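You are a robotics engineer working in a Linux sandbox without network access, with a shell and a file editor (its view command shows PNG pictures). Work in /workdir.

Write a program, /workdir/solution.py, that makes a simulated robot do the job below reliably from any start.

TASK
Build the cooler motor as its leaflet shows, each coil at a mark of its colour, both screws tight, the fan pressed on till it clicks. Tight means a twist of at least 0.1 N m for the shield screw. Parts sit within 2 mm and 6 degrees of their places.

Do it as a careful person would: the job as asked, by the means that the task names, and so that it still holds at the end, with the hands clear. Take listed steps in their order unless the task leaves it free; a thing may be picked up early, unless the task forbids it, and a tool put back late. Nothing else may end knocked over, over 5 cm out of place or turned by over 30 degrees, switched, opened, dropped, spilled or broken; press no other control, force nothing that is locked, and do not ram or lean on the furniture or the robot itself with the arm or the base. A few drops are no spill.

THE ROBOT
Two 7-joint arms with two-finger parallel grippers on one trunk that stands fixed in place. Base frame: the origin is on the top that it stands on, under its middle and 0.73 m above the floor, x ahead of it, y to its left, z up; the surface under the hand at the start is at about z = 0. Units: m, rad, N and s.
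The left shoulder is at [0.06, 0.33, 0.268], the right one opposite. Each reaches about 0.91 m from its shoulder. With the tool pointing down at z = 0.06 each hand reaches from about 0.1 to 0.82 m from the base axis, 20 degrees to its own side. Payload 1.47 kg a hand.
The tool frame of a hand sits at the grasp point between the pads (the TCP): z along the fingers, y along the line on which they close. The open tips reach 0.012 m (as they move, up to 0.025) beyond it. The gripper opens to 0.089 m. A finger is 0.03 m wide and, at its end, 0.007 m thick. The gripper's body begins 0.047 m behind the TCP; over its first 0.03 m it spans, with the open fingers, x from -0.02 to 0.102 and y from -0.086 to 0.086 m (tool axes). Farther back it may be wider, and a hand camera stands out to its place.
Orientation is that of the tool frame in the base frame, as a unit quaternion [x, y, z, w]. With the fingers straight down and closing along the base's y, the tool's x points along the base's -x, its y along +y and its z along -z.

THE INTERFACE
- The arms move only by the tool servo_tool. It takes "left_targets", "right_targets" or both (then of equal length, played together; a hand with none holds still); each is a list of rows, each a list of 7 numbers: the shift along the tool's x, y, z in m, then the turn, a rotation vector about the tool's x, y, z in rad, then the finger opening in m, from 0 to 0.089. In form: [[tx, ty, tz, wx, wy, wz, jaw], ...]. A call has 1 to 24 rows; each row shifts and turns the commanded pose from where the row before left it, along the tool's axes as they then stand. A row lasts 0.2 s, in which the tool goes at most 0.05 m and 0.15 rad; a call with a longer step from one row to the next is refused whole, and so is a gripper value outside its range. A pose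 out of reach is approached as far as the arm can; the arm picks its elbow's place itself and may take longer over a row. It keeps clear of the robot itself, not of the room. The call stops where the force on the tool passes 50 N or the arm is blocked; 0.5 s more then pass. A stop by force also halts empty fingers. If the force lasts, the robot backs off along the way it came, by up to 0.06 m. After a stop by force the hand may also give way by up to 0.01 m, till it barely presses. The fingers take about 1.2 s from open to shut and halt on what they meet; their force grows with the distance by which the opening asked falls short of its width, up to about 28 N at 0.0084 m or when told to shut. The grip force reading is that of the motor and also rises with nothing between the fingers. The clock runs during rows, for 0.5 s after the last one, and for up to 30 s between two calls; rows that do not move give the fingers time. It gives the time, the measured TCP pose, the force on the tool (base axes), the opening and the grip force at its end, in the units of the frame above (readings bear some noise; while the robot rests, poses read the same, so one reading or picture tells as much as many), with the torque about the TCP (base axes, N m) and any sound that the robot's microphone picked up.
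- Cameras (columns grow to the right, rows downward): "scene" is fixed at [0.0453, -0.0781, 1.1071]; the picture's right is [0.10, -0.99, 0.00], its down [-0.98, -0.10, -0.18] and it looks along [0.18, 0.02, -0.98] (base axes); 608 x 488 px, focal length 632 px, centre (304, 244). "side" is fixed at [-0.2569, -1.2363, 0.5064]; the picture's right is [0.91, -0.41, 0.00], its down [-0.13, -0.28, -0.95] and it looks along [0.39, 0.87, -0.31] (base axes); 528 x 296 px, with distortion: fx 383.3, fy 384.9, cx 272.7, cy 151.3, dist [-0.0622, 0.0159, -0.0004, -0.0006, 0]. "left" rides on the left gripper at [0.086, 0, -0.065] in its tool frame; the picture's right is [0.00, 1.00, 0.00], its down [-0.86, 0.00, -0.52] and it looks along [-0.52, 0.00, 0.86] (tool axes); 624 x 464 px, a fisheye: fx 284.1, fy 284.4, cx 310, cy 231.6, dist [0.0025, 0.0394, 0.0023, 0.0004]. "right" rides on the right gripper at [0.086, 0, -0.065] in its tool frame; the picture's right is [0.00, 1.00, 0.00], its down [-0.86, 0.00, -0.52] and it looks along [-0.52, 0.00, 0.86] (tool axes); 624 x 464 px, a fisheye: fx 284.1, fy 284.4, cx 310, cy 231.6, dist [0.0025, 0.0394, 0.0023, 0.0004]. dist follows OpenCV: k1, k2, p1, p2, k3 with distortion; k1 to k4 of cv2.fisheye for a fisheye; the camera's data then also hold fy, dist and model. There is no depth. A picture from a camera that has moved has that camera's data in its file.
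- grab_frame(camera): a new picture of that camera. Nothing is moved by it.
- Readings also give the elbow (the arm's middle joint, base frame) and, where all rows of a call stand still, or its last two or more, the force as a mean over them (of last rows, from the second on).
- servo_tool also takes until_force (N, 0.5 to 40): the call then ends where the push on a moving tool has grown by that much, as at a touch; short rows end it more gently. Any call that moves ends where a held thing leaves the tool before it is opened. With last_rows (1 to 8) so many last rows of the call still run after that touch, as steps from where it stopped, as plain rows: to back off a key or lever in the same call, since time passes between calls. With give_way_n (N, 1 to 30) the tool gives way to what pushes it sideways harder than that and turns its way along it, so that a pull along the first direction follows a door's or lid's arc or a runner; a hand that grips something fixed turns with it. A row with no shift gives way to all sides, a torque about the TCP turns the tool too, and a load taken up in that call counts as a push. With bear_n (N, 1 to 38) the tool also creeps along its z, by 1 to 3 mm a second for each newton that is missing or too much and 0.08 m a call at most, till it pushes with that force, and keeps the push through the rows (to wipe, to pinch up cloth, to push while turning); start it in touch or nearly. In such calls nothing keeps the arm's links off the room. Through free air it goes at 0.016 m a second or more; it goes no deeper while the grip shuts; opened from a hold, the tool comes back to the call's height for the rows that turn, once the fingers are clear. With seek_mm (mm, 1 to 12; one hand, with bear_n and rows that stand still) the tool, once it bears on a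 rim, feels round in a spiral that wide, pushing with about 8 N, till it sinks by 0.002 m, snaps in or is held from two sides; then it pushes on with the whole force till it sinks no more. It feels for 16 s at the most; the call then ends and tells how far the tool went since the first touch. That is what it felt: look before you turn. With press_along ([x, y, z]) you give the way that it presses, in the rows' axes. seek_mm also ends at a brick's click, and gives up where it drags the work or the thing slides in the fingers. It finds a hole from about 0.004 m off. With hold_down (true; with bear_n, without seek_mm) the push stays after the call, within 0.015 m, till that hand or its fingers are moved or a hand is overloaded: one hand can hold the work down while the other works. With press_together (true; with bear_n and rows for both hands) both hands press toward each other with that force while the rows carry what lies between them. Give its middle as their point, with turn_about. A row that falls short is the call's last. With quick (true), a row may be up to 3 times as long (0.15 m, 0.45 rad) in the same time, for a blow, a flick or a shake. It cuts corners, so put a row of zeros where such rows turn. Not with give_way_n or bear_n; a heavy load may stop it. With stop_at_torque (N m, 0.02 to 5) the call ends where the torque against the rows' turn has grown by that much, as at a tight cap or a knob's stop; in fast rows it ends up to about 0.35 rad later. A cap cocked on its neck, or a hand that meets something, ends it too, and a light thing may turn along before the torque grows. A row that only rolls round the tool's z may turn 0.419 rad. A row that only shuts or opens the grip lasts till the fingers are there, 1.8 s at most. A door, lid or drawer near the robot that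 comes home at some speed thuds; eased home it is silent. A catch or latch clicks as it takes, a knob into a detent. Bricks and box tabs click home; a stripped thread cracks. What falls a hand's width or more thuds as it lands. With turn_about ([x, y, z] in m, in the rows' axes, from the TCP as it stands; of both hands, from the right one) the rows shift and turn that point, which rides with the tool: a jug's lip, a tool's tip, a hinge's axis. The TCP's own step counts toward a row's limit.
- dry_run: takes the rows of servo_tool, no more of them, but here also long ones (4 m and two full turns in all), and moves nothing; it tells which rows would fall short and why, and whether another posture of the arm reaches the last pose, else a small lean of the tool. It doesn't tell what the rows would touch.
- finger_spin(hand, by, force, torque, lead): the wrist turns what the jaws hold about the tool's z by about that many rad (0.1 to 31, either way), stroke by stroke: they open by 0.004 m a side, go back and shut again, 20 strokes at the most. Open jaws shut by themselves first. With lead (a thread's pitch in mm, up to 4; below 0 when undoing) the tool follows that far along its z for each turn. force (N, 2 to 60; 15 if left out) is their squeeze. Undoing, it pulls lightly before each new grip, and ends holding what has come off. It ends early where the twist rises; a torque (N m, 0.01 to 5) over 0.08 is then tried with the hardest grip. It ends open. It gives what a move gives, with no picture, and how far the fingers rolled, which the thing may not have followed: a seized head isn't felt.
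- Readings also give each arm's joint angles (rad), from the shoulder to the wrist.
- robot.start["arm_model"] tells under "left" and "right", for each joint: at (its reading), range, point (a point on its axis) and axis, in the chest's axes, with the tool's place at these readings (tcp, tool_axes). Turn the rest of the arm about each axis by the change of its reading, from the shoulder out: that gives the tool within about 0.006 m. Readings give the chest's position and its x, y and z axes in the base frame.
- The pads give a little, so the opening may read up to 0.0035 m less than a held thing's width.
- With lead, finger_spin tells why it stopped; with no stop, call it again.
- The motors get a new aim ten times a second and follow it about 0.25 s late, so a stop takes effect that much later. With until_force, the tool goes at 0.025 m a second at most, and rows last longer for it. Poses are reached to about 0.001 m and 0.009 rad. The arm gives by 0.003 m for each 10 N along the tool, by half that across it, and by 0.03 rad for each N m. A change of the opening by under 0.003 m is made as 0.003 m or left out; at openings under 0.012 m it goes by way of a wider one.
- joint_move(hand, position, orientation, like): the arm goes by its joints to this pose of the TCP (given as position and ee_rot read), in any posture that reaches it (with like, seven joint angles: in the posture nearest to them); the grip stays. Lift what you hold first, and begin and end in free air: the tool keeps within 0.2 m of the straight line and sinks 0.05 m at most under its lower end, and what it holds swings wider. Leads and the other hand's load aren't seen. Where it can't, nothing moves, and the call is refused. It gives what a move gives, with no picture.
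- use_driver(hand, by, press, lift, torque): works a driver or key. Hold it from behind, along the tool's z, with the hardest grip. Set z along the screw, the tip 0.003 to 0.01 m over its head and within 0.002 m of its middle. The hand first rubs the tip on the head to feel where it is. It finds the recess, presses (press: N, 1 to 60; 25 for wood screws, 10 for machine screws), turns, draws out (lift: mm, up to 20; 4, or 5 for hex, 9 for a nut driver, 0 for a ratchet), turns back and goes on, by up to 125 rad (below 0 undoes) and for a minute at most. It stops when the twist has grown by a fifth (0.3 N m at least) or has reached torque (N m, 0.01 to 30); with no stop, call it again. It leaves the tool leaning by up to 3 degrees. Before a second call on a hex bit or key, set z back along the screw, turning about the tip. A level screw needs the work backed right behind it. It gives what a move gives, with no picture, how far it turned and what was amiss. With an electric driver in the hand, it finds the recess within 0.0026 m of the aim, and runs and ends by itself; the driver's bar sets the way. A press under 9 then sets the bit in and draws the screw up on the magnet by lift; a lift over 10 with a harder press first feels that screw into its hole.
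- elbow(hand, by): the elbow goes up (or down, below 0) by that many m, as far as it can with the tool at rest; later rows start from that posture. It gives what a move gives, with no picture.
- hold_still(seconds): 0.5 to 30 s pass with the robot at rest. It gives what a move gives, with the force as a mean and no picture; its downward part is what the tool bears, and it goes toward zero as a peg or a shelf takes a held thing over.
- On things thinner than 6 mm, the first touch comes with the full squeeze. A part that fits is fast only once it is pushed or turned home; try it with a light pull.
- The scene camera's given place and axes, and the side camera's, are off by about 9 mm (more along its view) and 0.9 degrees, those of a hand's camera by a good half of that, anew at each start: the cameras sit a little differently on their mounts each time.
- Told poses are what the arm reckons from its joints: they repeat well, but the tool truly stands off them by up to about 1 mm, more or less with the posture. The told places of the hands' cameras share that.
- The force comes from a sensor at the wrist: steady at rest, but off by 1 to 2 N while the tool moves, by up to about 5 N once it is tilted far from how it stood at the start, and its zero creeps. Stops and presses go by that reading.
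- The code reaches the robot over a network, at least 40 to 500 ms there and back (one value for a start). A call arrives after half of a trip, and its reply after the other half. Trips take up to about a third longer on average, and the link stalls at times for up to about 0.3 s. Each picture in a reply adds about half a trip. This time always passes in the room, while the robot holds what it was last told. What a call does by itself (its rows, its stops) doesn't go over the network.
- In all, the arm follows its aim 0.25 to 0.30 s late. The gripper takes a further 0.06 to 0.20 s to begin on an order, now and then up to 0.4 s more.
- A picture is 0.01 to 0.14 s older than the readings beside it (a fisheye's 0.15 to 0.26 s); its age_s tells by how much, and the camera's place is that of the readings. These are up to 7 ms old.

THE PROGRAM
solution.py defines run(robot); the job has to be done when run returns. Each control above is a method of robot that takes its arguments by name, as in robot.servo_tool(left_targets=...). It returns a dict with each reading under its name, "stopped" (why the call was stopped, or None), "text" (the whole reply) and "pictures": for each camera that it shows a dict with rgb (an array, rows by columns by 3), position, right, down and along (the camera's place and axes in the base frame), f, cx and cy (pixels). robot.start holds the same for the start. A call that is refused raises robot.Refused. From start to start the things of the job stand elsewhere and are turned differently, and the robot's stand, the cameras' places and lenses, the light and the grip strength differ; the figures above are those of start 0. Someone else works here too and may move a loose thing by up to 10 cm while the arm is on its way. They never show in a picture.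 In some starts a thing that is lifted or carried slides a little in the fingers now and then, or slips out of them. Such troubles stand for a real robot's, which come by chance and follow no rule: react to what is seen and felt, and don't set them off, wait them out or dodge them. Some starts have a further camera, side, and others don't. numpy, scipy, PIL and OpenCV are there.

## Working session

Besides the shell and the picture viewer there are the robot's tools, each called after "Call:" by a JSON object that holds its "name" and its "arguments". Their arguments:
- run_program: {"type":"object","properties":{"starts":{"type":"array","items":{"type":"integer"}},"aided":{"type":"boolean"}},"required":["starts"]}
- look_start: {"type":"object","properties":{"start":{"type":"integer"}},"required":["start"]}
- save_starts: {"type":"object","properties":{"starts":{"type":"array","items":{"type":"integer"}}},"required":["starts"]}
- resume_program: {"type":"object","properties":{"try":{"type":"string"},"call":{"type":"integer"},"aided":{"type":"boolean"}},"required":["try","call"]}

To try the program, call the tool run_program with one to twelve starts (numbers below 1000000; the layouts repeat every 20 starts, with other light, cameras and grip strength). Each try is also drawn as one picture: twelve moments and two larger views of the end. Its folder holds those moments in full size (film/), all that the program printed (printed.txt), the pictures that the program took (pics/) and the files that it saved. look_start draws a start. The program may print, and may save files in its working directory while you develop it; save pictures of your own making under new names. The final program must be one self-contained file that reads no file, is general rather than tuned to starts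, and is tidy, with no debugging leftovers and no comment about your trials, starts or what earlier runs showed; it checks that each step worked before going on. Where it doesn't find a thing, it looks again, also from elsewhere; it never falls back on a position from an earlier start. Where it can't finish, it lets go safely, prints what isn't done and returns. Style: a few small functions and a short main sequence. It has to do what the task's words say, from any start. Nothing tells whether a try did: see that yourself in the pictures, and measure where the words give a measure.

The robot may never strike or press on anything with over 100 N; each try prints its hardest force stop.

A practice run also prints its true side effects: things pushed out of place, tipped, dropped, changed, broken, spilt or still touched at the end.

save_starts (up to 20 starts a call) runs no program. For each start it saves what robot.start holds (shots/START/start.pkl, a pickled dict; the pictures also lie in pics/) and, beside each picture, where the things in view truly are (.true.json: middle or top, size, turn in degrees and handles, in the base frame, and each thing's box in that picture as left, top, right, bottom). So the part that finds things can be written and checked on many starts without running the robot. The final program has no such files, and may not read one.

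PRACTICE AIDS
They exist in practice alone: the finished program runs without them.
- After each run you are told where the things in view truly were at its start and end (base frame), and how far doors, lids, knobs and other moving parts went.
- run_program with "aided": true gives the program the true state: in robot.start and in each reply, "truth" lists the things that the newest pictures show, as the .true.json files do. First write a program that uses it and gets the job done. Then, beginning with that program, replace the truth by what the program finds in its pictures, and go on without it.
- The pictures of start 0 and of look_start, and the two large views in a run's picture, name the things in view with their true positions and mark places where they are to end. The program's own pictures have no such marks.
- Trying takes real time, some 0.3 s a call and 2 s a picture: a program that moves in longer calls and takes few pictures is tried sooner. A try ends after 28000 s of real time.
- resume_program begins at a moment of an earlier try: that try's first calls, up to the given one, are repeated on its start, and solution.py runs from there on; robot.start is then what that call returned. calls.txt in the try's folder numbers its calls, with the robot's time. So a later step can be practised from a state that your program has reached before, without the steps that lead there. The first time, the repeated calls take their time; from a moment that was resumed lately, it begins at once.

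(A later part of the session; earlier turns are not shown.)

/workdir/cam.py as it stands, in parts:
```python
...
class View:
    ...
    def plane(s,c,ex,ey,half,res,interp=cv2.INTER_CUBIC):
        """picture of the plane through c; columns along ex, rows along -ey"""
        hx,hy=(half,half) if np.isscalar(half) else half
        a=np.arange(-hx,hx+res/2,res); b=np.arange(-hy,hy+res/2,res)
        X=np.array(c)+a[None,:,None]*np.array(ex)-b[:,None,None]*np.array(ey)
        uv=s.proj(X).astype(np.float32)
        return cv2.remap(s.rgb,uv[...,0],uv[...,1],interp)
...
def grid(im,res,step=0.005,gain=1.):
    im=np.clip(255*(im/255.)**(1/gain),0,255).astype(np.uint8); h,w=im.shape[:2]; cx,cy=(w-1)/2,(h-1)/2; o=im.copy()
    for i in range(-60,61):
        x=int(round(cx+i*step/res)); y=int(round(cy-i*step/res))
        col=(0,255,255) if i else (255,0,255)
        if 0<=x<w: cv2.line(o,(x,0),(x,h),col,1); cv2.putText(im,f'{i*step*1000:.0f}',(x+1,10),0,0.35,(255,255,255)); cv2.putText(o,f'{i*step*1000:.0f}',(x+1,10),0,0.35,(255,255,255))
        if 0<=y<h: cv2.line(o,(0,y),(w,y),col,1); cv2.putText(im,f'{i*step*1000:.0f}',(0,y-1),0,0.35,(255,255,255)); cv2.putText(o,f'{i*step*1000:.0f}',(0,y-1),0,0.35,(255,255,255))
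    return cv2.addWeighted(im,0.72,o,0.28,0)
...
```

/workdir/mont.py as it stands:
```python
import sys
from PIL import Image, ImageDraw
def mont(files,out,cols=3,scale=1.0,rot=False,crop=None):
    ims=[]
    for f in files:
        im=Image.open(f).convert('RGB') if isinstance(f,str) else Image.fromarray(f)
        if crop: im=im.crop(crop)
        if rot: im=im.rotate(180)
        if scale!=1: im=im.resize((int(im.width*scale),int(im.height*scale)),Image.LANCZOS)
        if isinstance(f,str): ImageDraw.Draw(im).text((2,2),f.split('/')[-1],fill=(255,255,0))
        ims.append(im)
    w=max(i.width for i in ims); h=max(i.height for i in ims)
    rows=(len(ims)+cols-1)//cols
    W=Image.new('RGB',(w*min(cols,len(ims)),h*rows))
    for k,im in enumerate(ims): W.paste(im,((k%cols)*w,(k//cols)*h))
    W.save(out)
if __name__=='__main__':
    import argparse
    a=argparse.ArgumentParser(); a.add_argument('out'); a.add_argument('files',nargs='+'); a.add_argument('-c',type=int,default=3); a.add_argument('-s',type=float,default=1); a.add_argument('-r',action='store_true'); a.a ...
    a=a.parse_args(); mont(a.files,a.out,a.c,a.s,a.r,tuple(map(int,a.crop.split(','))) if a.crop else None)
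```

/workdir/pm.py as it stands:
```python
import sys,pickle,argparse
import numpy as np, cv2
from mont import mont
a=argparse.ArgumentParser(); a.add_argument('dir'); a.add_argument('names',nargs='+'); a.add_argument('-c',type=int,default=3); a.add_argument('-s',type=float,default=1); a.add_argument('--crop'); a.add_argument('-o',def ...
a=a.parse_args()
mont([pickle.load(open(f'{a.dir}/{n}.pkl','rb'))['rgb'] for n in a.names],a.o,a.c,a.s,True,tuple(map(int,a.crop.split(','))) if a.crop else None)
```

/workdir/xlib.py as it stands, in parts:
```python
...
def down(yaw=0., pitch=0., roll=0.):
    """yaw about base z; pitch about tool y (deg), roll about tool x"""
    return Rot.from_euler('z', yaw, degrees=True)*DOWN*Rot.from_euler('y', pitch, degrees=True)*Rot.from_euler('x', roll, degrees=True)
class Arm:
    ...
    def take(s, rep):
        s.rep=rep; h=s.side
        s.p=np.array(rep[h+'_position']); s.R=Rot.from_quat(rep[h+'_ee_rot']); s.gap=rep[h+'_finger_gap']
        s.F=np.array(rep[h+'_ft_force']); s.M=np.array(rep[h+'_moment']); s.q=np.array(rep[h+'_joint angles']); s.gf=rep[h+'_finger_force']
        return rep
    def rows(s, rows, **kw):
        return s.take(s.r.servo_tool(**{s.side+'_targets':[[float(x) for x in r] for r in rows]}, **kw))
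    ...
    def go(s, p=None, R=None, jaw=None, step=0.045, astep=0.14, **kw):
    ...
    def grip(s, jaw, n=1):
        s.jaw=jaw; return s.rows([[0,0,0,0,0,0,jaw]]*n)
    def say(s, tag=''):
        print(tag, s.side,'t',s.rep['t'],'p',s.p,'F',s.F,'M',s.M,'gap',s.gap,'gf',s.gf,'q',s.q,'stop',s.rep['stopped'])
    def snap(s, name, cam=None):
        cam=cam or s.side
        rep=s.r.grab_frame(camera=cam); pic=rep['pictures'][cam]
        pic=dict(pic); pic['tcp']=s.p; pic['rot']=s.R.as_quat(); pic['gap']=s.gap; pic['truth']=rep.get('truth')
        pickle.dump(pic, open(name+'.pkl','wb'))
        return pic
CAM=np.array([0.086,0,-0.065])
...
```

```bash
cd /workdir; cat >> xlib.py <<'E'
class Kin:
    def __init__(s, start, side):
        m=start['arm_model'][side]; o=np.array(start['chest position'])
        s.at=np.array(m['at']); s.rng=np.array(m['range']); s.pt=np.array(m['point'])+o; s.ax=np.array(m['axis']); s.ax/=np.linalg.norm(s.ax,axis=1)[:,None]
        s.tcp=np.array(m['tcp'])+o; s.Rt=Rot.from_matrix(np.array(m['tool_axes']).T).as_matrix(); s.sg=s.ax[0,2]
    def fk(s,q):
        Rs=Rot.from_rotvec(s.ax*(np.array(q)-s.at)[:,None]).as_matrix()
        R=np.eye(3); t=np.zeros(3); P=[]; A=[]
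        for i in range(7):
            P.append(R@s.pt[i]+t); A.append(R@s.ax[i]); t=t+R@(s.pt[i]-Rs[i]@s.pt[i]); R=R@Rs[i]
        return R@s.tcp+t, R@s.Rt, np.array(P), np.array(A)
    def ik(s,p,R,q=None,q3=0.):
        R=R.as_matrix()
        if q is None:
            w=np.array(p)-0.25*R[:,2]-s.pt[0]; az=np.arctan2(w[1],w[0])
            q=np.array([az*s.sg,0.2,q3,1.4,0,1.2,0.])
            _,Rc,_,A=s.fk(q); q[6]=np.arctan2(np.cross(Rc[:,0],R[:,0])@A[6],Rc[:,0]@R[:,0])
        q=np.array(q,float); free=[0,1,3,4,5,6]
        for _ in range(60):
            pc,Rc,P,A=s.fk(q); e=np.r_[p-pc,0.3*Rot.from_matrix(R@Rc.T).as_rotvec()]
            if np.linalg.norm(e)<1e-4: break
            J=np.r_[np.cross(A,pc-P).T,0.3*A.T][:,free]
            d=J.T@np.linalg.solve(J@J.T+1e-4*np.eye(6),e); q[free]+=d/max(1,np.abs(d).max()/0.5)
        q[[0,4,6]]=(q[[0,4,6]]+np.pi)%(2*np.pi)-np.pi
        return q,np.linalg.norm(e)
def jump(A,p,R,like=None):
    K=Kin(START.get('s',A.r.start),A.side)
    if like is None: like,e=K.ik(np.array(p),R)
    try:
        A.take(A.r.joint_move(hand=A.side,position=[float(x) for x in p],orientation=[float(x) for x in R.as_quat()],like=[float(x) for x in np.clip(like,K.rng[:,0],K.rng[:,1])]))
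    except A.r.Refused as e:
        print('REFUSED',e); return False
    A.err=A.p-p; A.like=like
    return True
START={}
def jview(A, target, yaw, pitch, elev, dist, name, lift=0.14):
    R=down(yaw,pitch); e=np.radians(elev); y=np.radians(yaw)
    c=np.array(target)+dist*np.array([-np.cos(e)*np.cos(y),-np.cos(e)*np.sin(y),np.sin(e)])
    p=c-R.apply(CAM)
    if A.p[2]<lift-0.01: A.go([*A.p[:2],lift])
    if not jump(A,np.array([*p[:2],max(lift,p[2])]),R): return
    A.go(p,R)
    print(name,'like',A.like,'q',A.q,A.err,A.rep['stopped'],A.rep['t'])
    A.take(A.r.hold_still(seconds=0.5))
    return A.snap(name)
def things(rep,name): return [t for t in rep['truth'] if name in t['name']]
E
cat > e3.py <<'E'
def run(robot):
    L=Arm(robot,'left'); R=Arm(robot,'right')
    def rest(A,n=2,s=0.5):
        print('  end',A.p,A.rep[A.side+'_ee_rot'],A.F,A.rep['t'])
        for i in range(n):
            A.take(robot.hold_still(seconds=s)); print('  rest',A.p,A.rep[A.side+'_ee_rot'],A.F,A.rep['t'])
    p=np.array([0.22,-0.10,0.12])
    jump(L,p,down(180)); L.say(); print(L.like); rest(L,3)
    for i in range(3):
        L.go(p,down(180)); rest(L); pic=L.snap(f'a{i}'); print('  cam',pic['position'],pic['right'],pic['along'])
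    print('raw rows +x 1mm')
    for i in range(3):
        L.rows([[0.001,0,0,0,0,0,0.089]]); rest(L,1)
    print('raw rows 0')
    for i in range(3):
        L.rows([[0,0,0,0,0,0,0.089]]); rest(L,1)
    print('raw rows +y .3mm')
    for i in range(3):
        L.rows([[0,0.0003,0,0,0,0,0.089]]); rest(L,1)
    print('raw rows +z 30mm')
    for i in range(2):
        L.rows([[0,0,0.03,0,0,0,0.089]]+[[0,0,0,0,0,0,0.089]]*3); rest(L,1)
    for jaw in (0.089,0.07,0.05,0.036,0.026,0.016,0.008,0.0):
        L.go([0.22,-0.10,0.035],down(180),jaw); L.grip(jaw)
        rep=L.go([0.22,-0.10,0.0],down(180),step=0.0015,until_force=4); print('jaw',jaw,L.gap,L.gf,rep['stopped']); rest(L,1)
        L.snap(f'j{int(jaw*1000)}')
        L.go([0.22,-0.10,0.035],down(180))
    print(rep['text'])
    L.grip(0.089)
    C=things(L.rep,'yellow')[2]['centre']; print(C)
    jview(L,[*C[:2],0.04],-12+180,0,90,0.09,'c0')
    for k,yaw in enumerate((-12-90,-12-135,-12+180,-12,-12+90)):
        C=things(robot.grab_frame(camera='scene'),'yellow')[2]['centre']; print(C)
        jview(L,C,yaw,-35,25 if k<3 else 40,0.07 if k<3 else 0.085,f'c{k+1}')
    L.go([*L.p[:2],0.2])
    jview(R,[0.24,-0.30,0.015],180,-35,15,0.08,'r1')
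    jview(R,[0.24,-0.28,0.015],180,-25,45,0.06,'r2')
    jview(R,[0.527,-0.387,0.042],30,-35,12,0.11,'o0')
    jview(R,[0.527,-0.387,0.085],-20,-10,60,0.075,'o1')
    jview(R,[0.483,-0.156,0.003],-90,-15,70,0.065,'l0')
    jview(R,[0.334,-0.278,0.004],94,-30,40,0.08,'w0')
    jview(R,[0.171,-0.457,0.005],130,0,70,0.1,'p0')
E
cat xlib.py e3.py > solution.py
```

```text
(no output)
```

Call:
{"name": "run_program", "arguments": {"starts": [0], "aided": true}}

```text
start 0: the program ran to its end; ended at 215 s after 154 calls; force stops 0; side effects: none; picture: runs/004_start0/film.png
truly, at the start (base frame, m): blued spring washer middle [0.24, -0.272, 0.015], turned -90.0 degrees; sealed motor bearing middle [0.24, -0.327, 0.018], turned -90.0 degrees; red pole coil middle [0.259, 0.05, 0.02], turned -99.0 degrees; yellow pole coil middle [0.316, 0.023, 0.02], turned -43.0 degrees; red pole coil middle [0.092, 0.008, 0.02], turned -97.0 degrees; yellow pole coil middle [0.289, 0.103, 0.02], turned -35.0 degrees; red pole coil middle [0.155, 0.179, 0.02], turned -37.0 degrees; yellow pole coil middle [0.307, 0.202, 0.02], turned -12.0 degrees; red pole coil middle [0.163, 0.232, 0.02], turned 83.0 degrees; yellow pole coil middle [0.224, 0.175, 0.02], turned -178.0 degrees; cage rotor middle [0.527, -0.387, 0.042], turned -80.0 degrees; brass rotor spacer middle [0.171, -0.457, 0.005], turned -79.0 degrees; sealed motor bearing middle [0.24, -0.383, 0.018], turned -90.0 degrees; upper motor shield middle [0.435, 0.075, 0.013], turned -10.0 degrees; black water slinger middle [0.483, -0.156, 0.003], turned -38.0 degrees; shield screw middle [0.334, -0.278, 0.004], turned 94.0 degrees
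truly, at the end (base frame, m): blued spring washer middle [0.24, -0.272, 0.015], turned -90.0 degrees; sealed motor bearing middle [0.24, -0.327, 0.018], turned -90.0 degrees; red pole coil middle [0.259, 0.05, 0.02], turned -99.0 degrees; yellow pole coil middle [0.316, 0.023, 0.02], turned -43.0 degrees; red pole coil middle [0.092, 0.008, 0.02], turned -97.0 degrees; yellow pole coil middle [0.289, 0.103, 0.02], turned -35.0 degrees; red pole coil middle [0.155, 0.179, 0.02], turned -37.0 degrees; yellow pole coil middle [0.307, 0.202, 0.02], turned -12.0 degrees; red pole coil middle [0.163, 0.232, 0.02], turned 83.0 degrees; yellow pole coil middle [0.224, 0.175, 0.02], turned -178.0 degrees; cage rotor middle [0.527, -0.387, 0.042], turned -80.0 degrees; brass rotor spacer middle [0.171, -0.457, 0.005], turned -79.0 degrees; sealed motor bearing middle [0.24, -0.383, 0.018], turned -90.0 degrees; upper motor shield middle [0.435, 0.075, 0.013], turned -10.0 degrees; black water slinger middle [0.483, -0.156, 0.003], turned -38.0 degrees; shield screw middle [0.334, -0.278, 0.004], turned 94.0 degrees
r_gap: 0.0888
right_finger_force: 0.1
right_joint angles: [-1.192, -0.41, 0.628, 2.164, 0.244, 1.323, 2.477]
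right_elbow: [0.06, -0.2459, 0.554]
left joints allow a turn about the tool's z of: [5.061, -2.443]
chest position: [0.0, 0.0002, 0.2681]
chest axes: [[1.0, 0.0, 0.0], [0.0, 1.0, 0.0], [0.0, 0.0, 1.0]]
stopped in row 10 (left hand): the force on the tool changed by as much as was asked; the commanded pose now lies on the row's line, as far along as the tool got
[0.307, 0.202, 0.02]
c0 like [ 0.5956 -1.0139  0.      3.0396 -0.0001  1.1158  0.3861] q [ 0.866 -0.796 -0.449  3.159 -0.45   0.785  0.656] [-0.0005  0.0001  0.0003] None 125.6
[0.307, 0.202, 0.02]
c1 like [ 0.2425 -0.5039  0.      2.8591  0.7913  0.9371  1.0713] q [ 0.33  -0.129 -0.009  2.862  1.134  0.681  0.681] [0.     0.0001 0.0003] None 133.0
[0.307, 0.202, 0.02]
c2 like [ 0.2556 -0.2675  0.      2.6193  0.4607  1.2636  0.5829] q [ 0.311  0.007 -0.023  2.677  0.569  0.963  0.419] [0.0003 0.0005 0.0003] None 139.8
[0.307, 0.202, 0.02]
c3 like [ 0.4133 -0.1466  0.      2.4799  0.1178  1.4104  0.1488] q [0.372 0.094 0.047 2.552 0.134 1.103 0.112] [-0.0001  0.0002 -0.0001] None 146.5
[0.307, 0.202, 0.02]
c4 like [ 0.3524 -0.7124  0.      3.1527 -0.7107  0.1254 -2.3175] q [ 0.801 -0.291 -0.531  2.902 -2.224  0.206 -0.922] [0.0005 0.0004 0.0003] None 156.0
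[0.307, 0.202, 0.02]
c5 like [ 0.7343 -0.3288  0.      2.6854 -0.5655  1.1848 -0.7212] q [ 0.686 -0.12   0.014  2.731 -0.66   0.967 -0.578] [-0.0004 -0.0004 -0.0002] None 163.6
r1 like [ 0.1038 -0.4389  0.      2.7378  0.06    1.4513  0.0781] q [ 0.106 -0.084  0.005  2.834  0.079  1.004  0.049] [-0.001  -0.0002  0.0002] None 172.0
r2 like [ 0.2253 -0.8032  0.      2.9278  0.0954  1.4443  0.1928] q [ 0.241 -0.4    0.01   3.065  0.14   0.913  0.141] [ 0.0003  0.0005 -0.0005] None 178.1
o0 like [-0.186  -0.0378  0.      2.4922  1.1147  0.4293  1.4525] q [-0.192  0.195  0.031  2.433  1.524  0.367  1.026] [-0.      0.0005 -0.0007] None 185.1
o1 like [-0.1368  0.1896  0.      2.1277 -0.0602  0.6546 -2.8845] q [-0.176  0.262  0.04   2.157 -0.087  0.557 -2.864] [-0.0006  0.      0.0001] None 195.6
l0 like [ 0.3325  0.0603  0.      2.2358 -0.3043  0.9552 -1.0479] q [ 0.208  0.319  0.101  2.29  -0.471  0.674 -0.876] [-0.0004 -0.0009  0.    ] None 203.2
w0 like [ 0.0026 -0.4888  0.      2.8198  0.6541  0.9614  1.0798] q [ 0.077 -0.12   0.007  2.843  0.963  0.656  0.733] [ 0.0007 -0.0007 -0.0001] None 211.5
REFUSED it found no way there; nothing moved
```

```bash
cd /workdir; head -68 runs/004_start0/printed.txt | cut -c1-150; python3 pm.py runs/004_start0 c0 c1 c2 c3 c4 c5 r1 r2 o0 o1 l0 w0 -c 4 --crop 162,10,462,310 -s 1.5
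```

```text
 left t 4.9 p [ 0.2197 -0.1002  0.1198] F [0.1 0.  0.2] M [-0.01  0.02  0.  ] gap 0.0888 gf 0.0 q [ 1.07   0.115  0.147  2.239 -0.017  0.789  1.227] s
[ 1.2148  0.1139  0.      2.2394 -0.0001  0.7882  1.2147]
  end [ 0.2197 -0.1002  0.1198] [1.0, -0.001, -0.002, 0.001] [0.1 0.  0.2] 4.9
  rest [ 0.2199 -0.1     0.1198] [1.0, -0.001, -0.002, 0.001] [0.1 0.1 0.3] 6.3
  rest [ 0.2199 -0.1     0.1197] [1.0, -0.001, -0.002, 0.0] [0.  0.  0.3] 7.5
  rest [ 0.2199 -0.1     0.1197] [1.0, -0.001, -0.002, 0.0] [0.1 0.  0.2] 8.9
  end [ 0.22   -0.1     0.1205] [1.0, -0.001, 0.003, 0.0] [ 0.1 -0.2  0.2] 9.9
  rest [ 0.2201 -0.1     0.1204] [1.0, -0.001, 0.003, 0.0] [0.1 0.  0.3] 11.3
  rest [ 0.2201 -0.1     0.1204] [1.0, -0.001, 0.003, 0.0] [ 0.  -0.1  0.2] 12.6
  cam [ 0.3061 -0.0993  0.1851] [-0.0028 -1.      0.001 ] [-0.5129  0.0006 -0.8584]
  end [ 0.2205 -0.1     0.1196] [1.0, 0.003, -0.003, 0.0] [-0.3  0.   0.6] 14.2
  rest [ 0.2204 -0.1001  0.1197] [1.0, 0.003, -0.002, 0.001] [-0.2 -0.1  0.6] 15.4
  rest [ 0.2204 -0.1001  0.1197] [1.0, 0.003, -0.002, 0.001] [-0.3  0.   0.6] 16.8
  cam [ 0.3069 -0.0985  0.1832] [ 0.006  -1.      0.0016] [-0.5204 -0.0045 -0.854 ]
  end [ 0.2196 -0.1002  0.12  ] [1.0, -0.001, 0.003, 0.0] [0.1 0.1 0. ] 18.3
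  rest [ 0.2195 -0.1002  0.1198] [1.0, -0.001, 0.003, 0.0] [-0.1  0.   0.2] 19.6
  rest [ 0.2195 -0.1002  0.1198] [1.0, -0.001, 0.003, 0.0] [0.1 0.1 0.1] 20.9
  cam [ 0.3057 -0.0993  0.1843] [-0.0027 -1.      0.0009] [-0.5127  0.0006 -0.8586]
raw rows +x 1mm
  end [ 0.2207 -0.0998  0.1197] [1.0, -0.001, 0.003, 0.0] [0.  0.2 0.2] 22.4
  rest [ 0.2205 -0.0998  0.1197] [1.0, -0.001, 0.003, 0.0] [0.  0.2 0.2] 23.7
  end [ 0.2217 -0.0996  0.1197] [1.0, -0.001, 0.003, 0.0] [ 0.  -0.1  0.2] 24.8
  rest [ 0.2215 -0.0996  0.1197] [1.0, -0.001, 0.003, 0.0] [ 0.1 -0.3  0.1] 26.1
  end [ 0.2227 -0.0996  0.1197] [1.0, -0.001, 0.003, 0.0] [ 0.2 -0.3  0. ] 27.1
  rest [ 0.2225 -0.0997  0.1197] [1.0, -0.001, 0.003, 0.0] [ 0.3 -0.2  0. ] 28.5
raw rows 0
  end [ 0.2225 -0.0997  0.1197] [1.0, -0.001, 0.003, 0.0] [ 0.2 -0.2  0. ] 29.5
  rest [ 0.2225 -0.0997  0.1197] [1.0, -0.001, 0.003, 0.0] [ 0.2 -0.4  0.1] 30.8
  end [ 0.2225 -0.0997  0.1197] [1.0, -0.001, 0.003, 0.0] [ 0.  -0.3  0.1] 32.0
  rest [ 0.2225 -0.0997  0.1197] [1.0, -0.001, 0.003, 0.0] [ 0.1 -0.3 -0.1] 33.3
  end [ 0.2225 -0.0997  0.1197] [1.0, -0.001, 0.003, 0.0] [ 0.1 -0.3  0.1] 34.3
  rest [ 0.2225 -0.0997  0.1197] [1.0, -0.001, 0.003, 0.0] [ 0.1 -0.3  0. ] 35.7
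raw rows +y .3mm
  end [ 0.2225 -0.0997  0.1197] [1.0, -0.001, 0.003, 0.0] [ 0.2 -0.3  0.1] 36.7
  rest [ 0.2225 -0.0997  0.1197] [1.0, -0.001, 0.003, 0.0] [ 0.2 -0.3  0.1] 38.1
  end [ 0.2226 -0.1007  0.1206] [1.0, -0.001, 0.003, 0.0] [-0.2 -0.3  0.2] 39.2
  rest [ 0.2227 -0.1007  0.1206] [1.0, -0.001, 0.003, 0.0] [-0.2 -0.3  0. ] 40.5
  end [ 0.2227 -0.1007  0.1206] [1.0, -0.001, 0.003, 0.0] [-0.2 -0.2  0.1] 41.6
  rest [ 0.2227 -0.1007  0.1206] [1.0, -0.001, 0.003, 0.0] [ 0.  -0.2  0.1] 42.9
raw rows +z 30mm
  end [ 0.2224 -0.1004  0.0904] [1.0, -0.001, 0.003, 0.0] [ 0.2 -0.6  0.7] 44.6
  rest [ 0.2224 -0.1004  0.0904] [1.0, -0.001, 0.003, 0.0] [ 0.2 -0.4  0.7] 45.9
  end [ 0.2227 -0.1003  0.0605] [1.0, -0.001, 0.003, 0.0] [ 0.2 -0.3  0.5] 47.6
  rest [ 0.2228 -0.1003  0.0605] [1.0, -0.001, 0.003, 0.0] [ 0.3 -0.3  0.5] 49.0
jaw 0.089 0.0888 0.0 stopped in row 18 (left hand): the force on the tool changed by as much as was asked; the commanded pose now lies on the row's li
  end [ 0.2197 -0.1003  0.0124] [1.0, -0.001, -0.002, 0.001] [ 0.1 -0.2  0.7] 55.5
  rest [ 0.2197 -0.1003  0.0124] [1.0, -0.001, -0.002, 0.001] [ 0.3 -0.1  0.6] 56.9
jaw 0.07 0.0699 0.3 stopped in row 15 (left hand): the force on the tool changed by as much as was asked; the commanded pose now lies on the row's lin
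  end [ 0.2201 -0.101   0.0186] [1.0, 0.003, 0.0, 0.0] [ 0.1 -0.3  0.6] 64.9
  rest [ 0.22   -0.101   0.0186] [1.0, 0.003, -0.001, -0.001] [ 0.  -0.1  0.5] 66.2
jaw 0.05 0.0501 0.2 stopped in row 10 (left hand): the force on the tool changed by as much as was asked; the commanded pose now lies on the row's lin
  end [ 0.22   -0.1004  0.0226] [1.0, -0.002, 0.0, 0.0] [ 0.2 -0.2  0.8] 73.2
  rest [ 0.22   -0.1004  0.0226] [1.0, -0.002, 0.0, 0.0] [ 0.1 -0.2  0.7] 74.5
jaw 0.036 0.036 0.3 stopped in row 10 (left hand): the force on the tool changed by as much as was asked; the commanded pose now lies on the row's lin
  end [ 0.2201 -0.1004  0.0244] [1.0, -0.002, 0.0, 0.0] [ 0.  -0.7  0.5] 81.5
  rest [ 0.2201 -0.1004  0.0244] [1.0, -0.002, 0.0, 0.0] [ 0.1 -0.4  0.4] 82.8
jaw 0.026 0.0261 0.1 stopped in row 10 (left hand): the force on the tool changed by as much as was asked; the commanded pose now lies on the row's li
  end [ 0.2203 -0.1003  0.025 ] [1.0, -0.002, 0.0, 0.0] [ 0.1 -0.3  0.7] 89.8
  rest [ 0.2203 -0.1003  0.025 ] [1.0, -0.002, 0.0, 0.0] [ 0.2 -0.5  0.5] 91.1
jaw 0.016 0.0159 0.1 stopped in row 9 (left hand): the force on the tool changed by as much as was asked; the commanded pose now lies on the row's lin
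  end [ 0.22   -0.1008  0.0251] [1.0, -0.001, 0.0, 0.0] [ 0.2 -0.4  1.1] 98.2
  rest [ 0.22   -0.1007  0.0251] [1.0, -0.001, 0.0, 0.0] [ 0.2 -0.5  0.7] 99.5
jaw 0.008 0.0081 0.0 stopped in row 10 (left hand): the force on the tool changed by as much as was asked; the commanded pose now lies on the row's li
  end [ 0.2198 -0.1008  0.0249] [1.0, -0.001, 0.0, 0.0] [ 0.2 -0.3  0.7] 106.5
  rest [ 0.2199 -0.1008  0.0249] [1.0, -0.001, 0.0, 0.0] [ 0.2 -0.5  0.3] 107.8
jaw 0.0 0.0 22.6 stopped in row 10 (left hand): the force on the tool changed by as much as was asked; the commanded pose now lies on the row's line, 
  end [ 0.2211 -0.1003  0.0243] [1.0, -0.001, 0.0, 0.0] [ 0.2 -0.2  1. ] 114.8
  rest [ 0.2211 -0.1003  0.0243] [1.0, -0.001, 0.0, 0.0] [ 0.4 -0.3  0.7] 116.0
```

View /workdir/v/a.jpg

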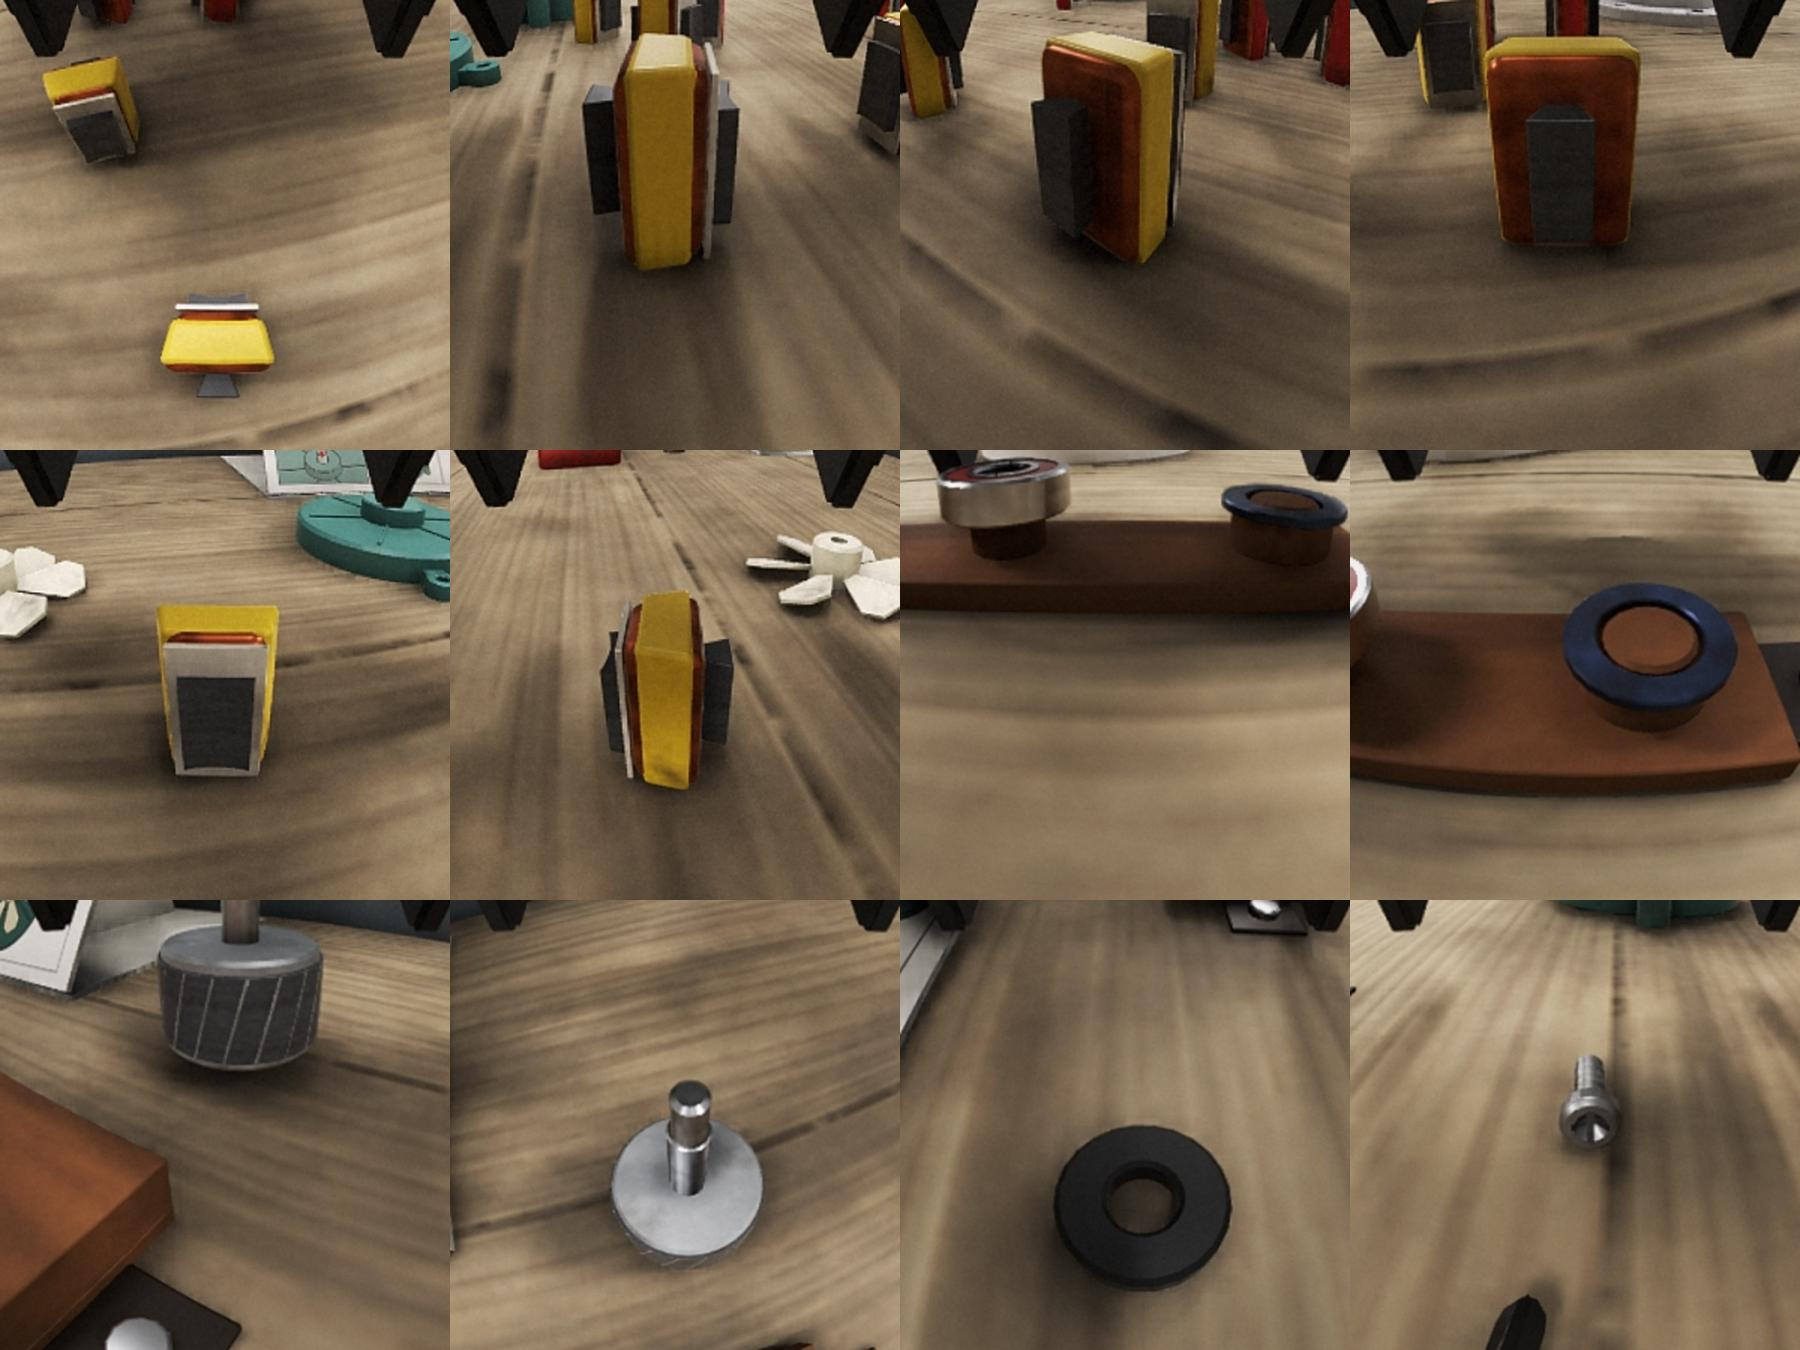

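```bash
cd /workdir
cat > e4.py <<'E'
def run(robot):
    L=Arm(robot,'left'); R=Arm(robot,'right')
    def show(tag): print(tag,L.p*1000,L.rep['left_ee_rot'],L.rep['t'])
    p=np.array([0.2203,-0.1004,0.1207])
    jump(L,p,down(150)); show('jump')
    Z=[0,0,0,0,0,0,0.089]
    L.rows([Z]); show('zero')
    R0=down(150)
    for i in range(10):
        L.rows([[*R0.inv().apply([0.00025,0,0]),0,0,0,0.089],Z]); show('x+.25')
    for i in range(8):
        L.rows([[*R0.inv().apply([-0.00025,0,0]),0,0,0,0.089],Z]); show('x-.25')
    for i in range(6):
        L.rows([[*R0.inv().apply([0.0103,0,0]),0,0,0,0.089],Z]); show('x+10.3')
    for i in range(6):
        L.rows([[*R0.inv().apply([-0.00225,0,0]),0,0,0,0.089],Z]); show('x-2.25')
    for i in range(8):
        L.rows([[0,0,0,0,0.003,0,0.089],Z]); show('wy+.003')
    for i in range(5):
        L.rows([[0,0,0,0,0,0.003,0.089],Z]); show('wz+.003')
    for i in range(6):
        jump(L,p+[0.0003*i,0,0],down(150+0.2*i),L.q); show(f'jump {0.3*i:.1f}')
        L.rows([Z]); show('   zero')
        L.rows([[0,0,0.02,0,0,0,0.089],Z]); show('   down')
E
cat xlib.py e4.py > solution.py
cat > t2.py <<'E'
from cam import *
from mont import mont
D='runs/004_start0/'
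d=np.array([-.0023,.0052,-.0107,.005,-.0014,-.0061])
V={n:View(D+n+'.pkl',d) for n in 'c0 c1 c2 c3 c4 c5'.split()}
a=np.radians(-12); ex=np.array([np.cos(a),np.sin(a),0]); ey=np.array([-np.sin(a),np.cos(a),0]); ez=np.array([0,0,1.]); C=np.array([0.307,0.202,0])
r=0.0001
ims=[V['c0'].plane(C+0.04*ez,ex,ey,0.025,r),V['c0'].plane(C+0.032*ez,ex,ey,0.025,r),V['c1'].plane(C+0.02*ez+0.0045*ey,ex,ez,0.025,r),V['c3'].plane(C+0.02*ez+0.0135*ex,ey,ez,0.025,r),V['c4'].plane(C+0.02*ez-0.0105*ex,ey,ez,0.025,r),V['c1'].plane(C+0.02*ez+0.0095*ey,ex,ez,0.025,r)]
mont([grid(i,r,gain=1.6) for i in ims],'v/a.jpg',3)
E
python3 t2.py
```

```text
(no output)
```

Call:
{"name": "run_program", "arguments": {"starts": [0], "aided": true}}

```text
start 0: the program ran to its end; ended at 81 s after 63 calls; force stops 0; side effects: none; picture: runs/005_start0/film.png
truly, at the start (base frame, m): blued spring washer middle [0.24, -0.272, 0.015], turned -90.0 degrees; sealed motor bearing middle [0.24, -0.327, 0.018], turned -90.0 degrees; red pole coil middle [0.259, 0.05, 0.02], turned -99.0 degrees; yellow pole coil middle [0.316, 0.023, 0.02], turned -43.0 degrees; red pole coil middle [0.092, 0.008, 0.02], turned -97.0 degrees; yellow pole coil middle [0.289, 0.103, 0.02], turned -35.0 degrees; red pole coil middle [0.155, 0.179, 0.02], turned -37.0 degrees; yellow pole coil middle [0.307, 0.202, 0.02], turned -12.0 degrees; red pole coil middle [0.163, 0.232, 0.02], turned 83.0 degrees; yellow pole coil middle [0.224, 0.175, 0.02], turned -178.0 degrees; cage rotor middle [0.527, -0.387, 0.042], turned -80.0 degrees; brass rotor spacer middle [0.171, -0.457, 0.005], turned -79.0 degrees; sealed motor bearing middle [0.24, -0.383, 0.018], turned -90.0 degrees; upper motor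 shield middle [0.435, 0.075, 0.013], turned -10.0 degrees; black water slinger middle [0.483, -0.156, 0.003], turned -38.0 degrees; shield screw middle [0.334, -0.278, 0.004], turned 94.0 degrees
truly, at the end (base frame, m): blued spring washer middle [0.24, -0.272, 0.015], turned -90.0 degrees; sealed motor bearing middle [0.24, -0.327, 0.018], turned -90.0 degrees; red pole coil middle [0.259, 0.05, 0.02], turned -99.0 degrees; yellow pole coil middle [0.316, 0.023, 0.02], turned -43.0 degrees; red pole coil middle [0.092, 0.008, 0.02], turned -97.0 degrees; yellow pole coil middle [0.289, 0.103, 0.02], turned -35.0 degrees; red pole coil middle [0.155, 0.179, 0.02], turned -37.0 degrees; yellow pole coil middle [0.307, 0.202, 0.02], turned -12.0 degrees; red pole coil middle [0.163, 0.232, 0.02], turned 83.0 degrees; yellow pole coil middle [0.224, 0.175, 0.02], turned -178.0 degrees; cage rotor middle [0.527, -0.387, 0.042], turned -80.0 degrees; brass rotor spacer middle [0.171, -0.457, 0.005], turned -79.0 degrees; sealed motor bearing middle [0.24, -0.383, 0.018], turned -90.0 degrees; upper motor shield middle [0.435, 0.075, 0.013], turned -10.0 degrees; black water slinger middle [0.483, -0.156, 0.003], turned -38.0 degrees; shield screw middle [0.334, -0.278, 0.004], turned 94.0 degrees
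0.2  120.6] [0.966, -0.26, 0.0, -0.001] 34.5
x+10.3 [ 282.7 -100.5  120.7] [0.966, -0.26, 0.0, -0.001] 35.8
x-2.25 [ 280.4 -100.6  120.8] [0.966, -0.26, 0.001, -0.001] 37.0
x-2.25 [ 277.7 -101.   120.6] [0.966, -0.26, 0.001, -0.001] 38.2
x-2.25 [ 275.5 -100.6  120.5] [0.966, -0.26, 0.0, -0.001] 39.5
x-2.25 [ 273.4 -101.1  120.5] [0.966, -0.26, 0.0, -0.001] 40.8
x-2.25 [ 271.7 -101.3  120.4] [0.966, -0.26, 0.0, -0.001] 42.0
x-2.25 [ 269.5 -100.3  120.5] [0.966, -0.26, 0.0, -0.001] 43.3
wy+.003 [ 269.6 -100.4  120.5] [0.966, -0.26, 0.0, -0.001] 44.5
wy+.003 [ 269.6 -100.4  120.5] [0.966, -0.26, 0.0, -0.001] 45.8
wy+.003 [ 269.4 -100.3  120.5] [0.966, -0.26, 0.006, 0.002] 47.0
wy+.003 [ 269.4 -100.3  120.5] [0.966, -0.26, 0.006, 0.002] 48.4
wy+.003 [ 269.4 -100.3  120.5] [0.966, -0.26, 0.006, 0.002] 49.6
wy+.003 [ 269.4 -100.3  120.5] [0.966, -0.26, 0.006, 0.002] 50.9
wy+.003 [ 269.3 -100.3  120.4] [0.966, -0.26, 0.011, 0.0] 52.2
wy+.003 [ 269.3 -100.1  120.4] [0.966, -0.26, 0.012, 0.004] 53.4
wz+.003 [ 269.3 -100.2  120.4] [0.966, -0.26, 0.012, 0.004] 54.7
wz+.003 [ 269.3 -100.2  120.4] [0.966, -0.26, 0.012, 0.004] 55.9
wz+.003 [ 269.3 -100.1  120.4] [0.965, -0.264, 0.012, 0.004] 57.2
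wz+.003 [ 269.3 -100.2  120.4] [0.965, -0.264, 0.012, 0.004] 58.5
wz+.003 [ 269.3 -100.2  120.4] [0.965, -0.264, 0.012, 0.004] 59.8
jump 0.0 [ 220.1 -100.3  121.1] [0.966, -0.258, 0.001, -0.001] 61.0
   zero [220.4 -99.9 120.9] [0.966, -0.258, 0.0, -0.001] 62.0
   down [ 220.5 -100.2  100.9] [0.966, -0.258, 0.0, -0.001] 63.3
jump 0.3 [ 220.5 -100.7  120.8] [0.966, -0.258, 0.001, 0.0] 64.4
   zero [ 220.5 -100.5  120.4] [0.966, -0.258, 0.0, -0.001] 65.7
   down [220.2 -99.8 100.5] [0.966, -0.258, 0.0, -0.001] 66.9
jump 0.6 [ 220.7 -100.5  121.2] [0.966, -0.258, 0.001, 0.0] 68.0
   zero [ 220.6 -100.4  120.8] [0.966, -0.258, 0.0, -0.001] 69.1
   down [ 221.  -100.5  100.6] [0.966, -0.258, 0.0, -0.001] 70.4
jump 0.9 [ 221.2 -101.   120.7] [0.967, -0.254, 0.001, 0.0] 71.5
   zero [ 221.2 -100.9  120.3] [0.967, -0.254, 0.0, -0.001] 72.6
   down [ 221.1 -100.   100.4] [0.967, -0.254, 0.0, -0.001] 73.8
jump 1.2 [ 221.3 -100.9  121.2] [0.967, -0.254, 0.001, 0.0] 75.0
   zero [ 221.2 -100.9  120.7] [0.967, -0.254, 0.0, -0.001] 76.0
   down [ 221.2 -100.1  100.1] [0.967, -0.254, 0.0, -0.001] 77.3
jump 1.5 [ 222.  -100.5  120.6] [0.969, -0.249, 0.0, -0.001] 78.4
   zero [ 221.7 -100.8  120.4] [0.968, -0.25, 0.0, -0.001] 79.4
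   down [ 221.9 -100.6  100.5] [0.968, -0.25, 0.0, -0.001] 80.6
```

View /workdir/v/a.jpg

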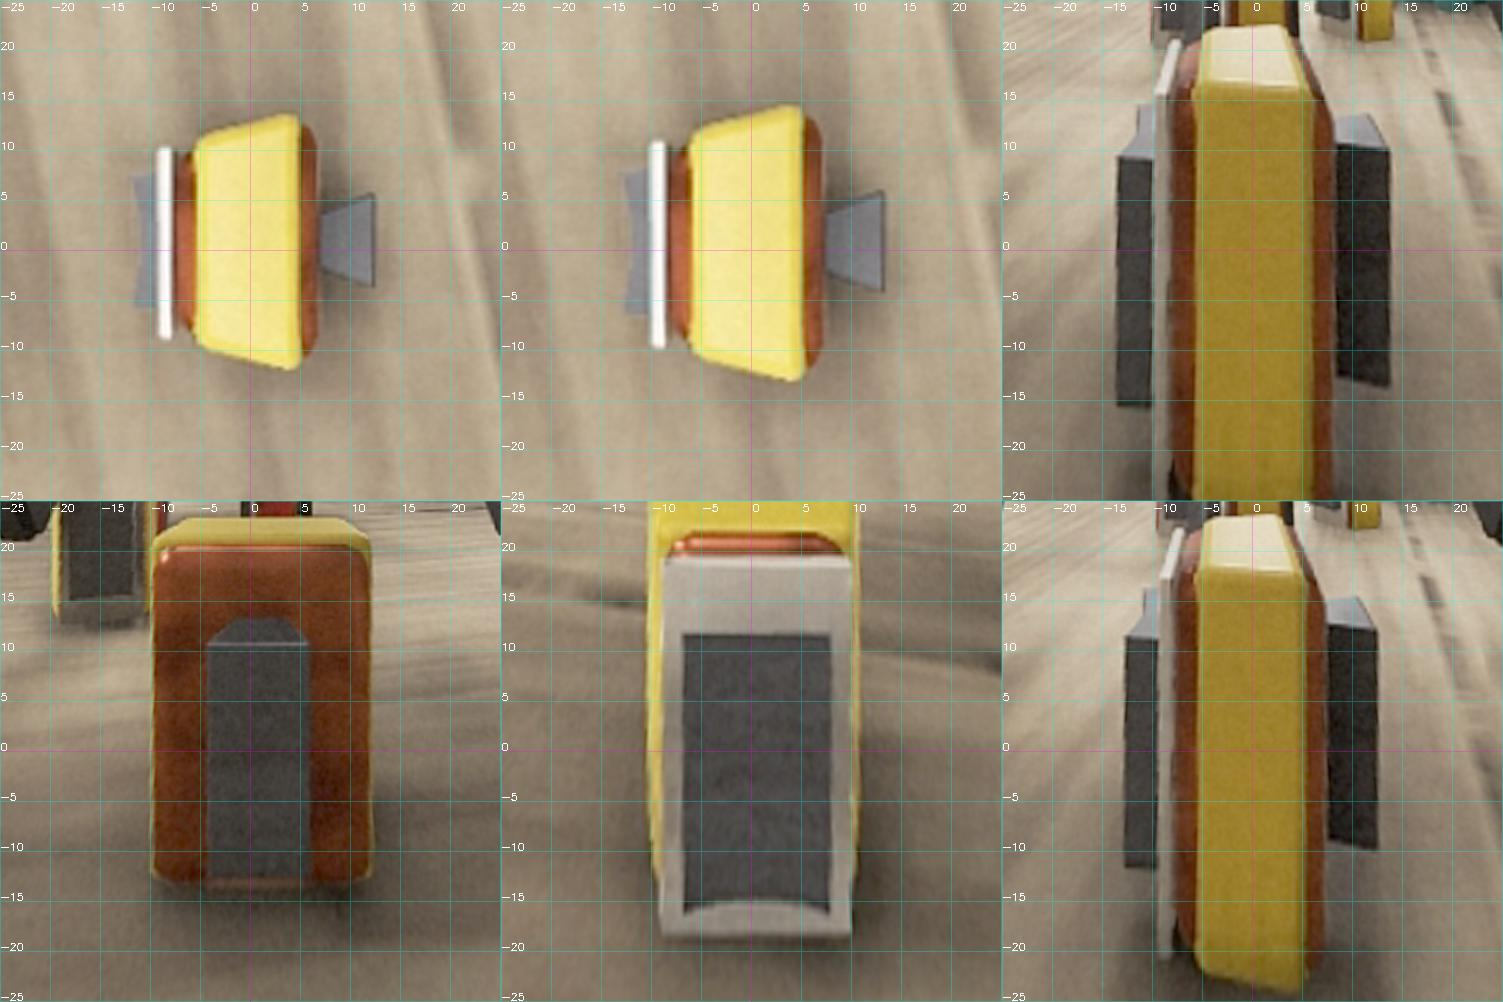

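```bash
cd /workdir; head -27 runs/005_start0/printed.txt | cut -c1-70
cat > t3.py <<'E'
from cam import *
from mont import mont
D='runs/003_start0/'
d=np.array([-.0023,.0052,-.0107,.005,-.0014,-.0061])
V={n:View(D+n+'.pkl',d) for n in 'h0 h1 h2 h3 h4 c0'.split()}
ex,ey,ez=np.eye(3); C=np.array([0.3552,-0.0893,0]); r=0.0001
ims=[V['c0'].plane(C+0.04*ez+0.055*ey,ey,-ex,0.025,r),V['h1'].plane(C+0.04*ez-0.045*ex,-ex,-ey,0.025,r),V['h0'].plane(C+0.012*ez,ex,ey,0.025,r),V['h1'].plane(C+0.012*ez,ex,ey,0.025,r),V['h4'].plane(C+0.02*ez+0.044*ex,-ey,ez,0.025,r),V['h4'].plane(C+0.02*ez-0.066*ey,-ey,ez,0.025,r)]
mont([grid(i,r,gain=1.8) for i in ims],'v/a.jpg',3)
E
python3 t3.py
```

```text
jump [ 220.5 -100.5  120.7] [0.966, -0.259, 0.001, -0.001] 4.4
zero [ 220.4 -100.6  120.7] [0.966, -0.26, 0.0, -0.001] 5.4
x+.25 [ 220.5 -100.6  120.7] [0.966, -0.26, 0.0, -0.001] 6.6
x+.25 [ 220.4 -100.6  120.7] [0.966, -0.26, 0.0, -0.001] 7.9
x+.25 [ 220.5 -100.6  120.7] [0.966, -0.26, 0.0, -0.001] 9.2
x+.25 [ 221.2 -100.3  120.5] [0.966, -0.26, 0.0, -0.001] 10.5
x+.25 [ 221.1 -100.2  120.6] [0.966, -0.26, 0.0, -0.001] 11.8
x+.25 [ 221.1 -100.2  120.5] [0.966, -0.26, 0.0, -0.001] 13.1
x+.25 [ 221.1 -100.2  120.5] [0.966, -0.26, 0.0, -0.001] 14.4
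x+.25 [ 222.4 -100.4  120.7] [0.966, -0.26, 0.0, -0.001] 15.7
x+.25 [ 222.3 -100.4  120.7] [0.966, -0.26, 0.0, -0.001] 17.0
x+.25 [ 222.3 -100.4  120.7] [0.966, -0.26, 0.0, -0.001] 18.2
x-.25 [ 222.3 -100.4  120.7] [0.966, -0.26, 0.0, -0.001] 19.4
x-.25 [ 222.3 -100.3  120.7] [0.966, -0.26, 0.0, -0.001] 20.7
x-.25 [ 222.3 -100.3  120.7] [0.966, -0.26, 0.0, -0.001] 21.9
x-.25 [ 221.4 -100.3  120.5] [0.966, -0.26, 0.0, -0.001] 23.2
x-.25 [ 221.4 -100.3  120.5] [0.966, -0.26, 0.0, -0.001] 24.4
x-.25 [ 221.4 -100.3  120.5] [0.966, -0.26, 0.0, -0.001] 25.7
x-.25 [ 221.4 -100.3  120.5] [0.966, -0.26, 0.0, -0.001] 26.9
x-.25 [ 221.4 -100.3  120.5] [0.966, -0.26, 0.0, -0.001] 28.2
x+10.3 [ 230.9 -100.4  120.3] [0.966, -0.26, 0.0, -0.001] 29.4
x+10.3 [ 241.7 -100.5  121. ] [0.966, -0.26, 0.0, -0.001] 30.7
x+10.3 [ 251.2 -100.4  120.6] [0.966, -0.26, 0.0, -0.001] 31.9
x+10.3 [ 261.7 -100.6  120.8] [0.966, -0.26, 0.0, -0.001] 33.2
x+10.3 [ 272.2 -100.2  120.6] [0.966, -0.26, 0.0, -0.001] 34.5
x+10.3 [ 282.7 -100.5  120.7] [0.966, -0.26, 0.0, -0.001] 35.8
x-2.25 [ 280.4 -100.6  120.8] [0.966, -0.26, 0.001, -0.001] 37.0
```

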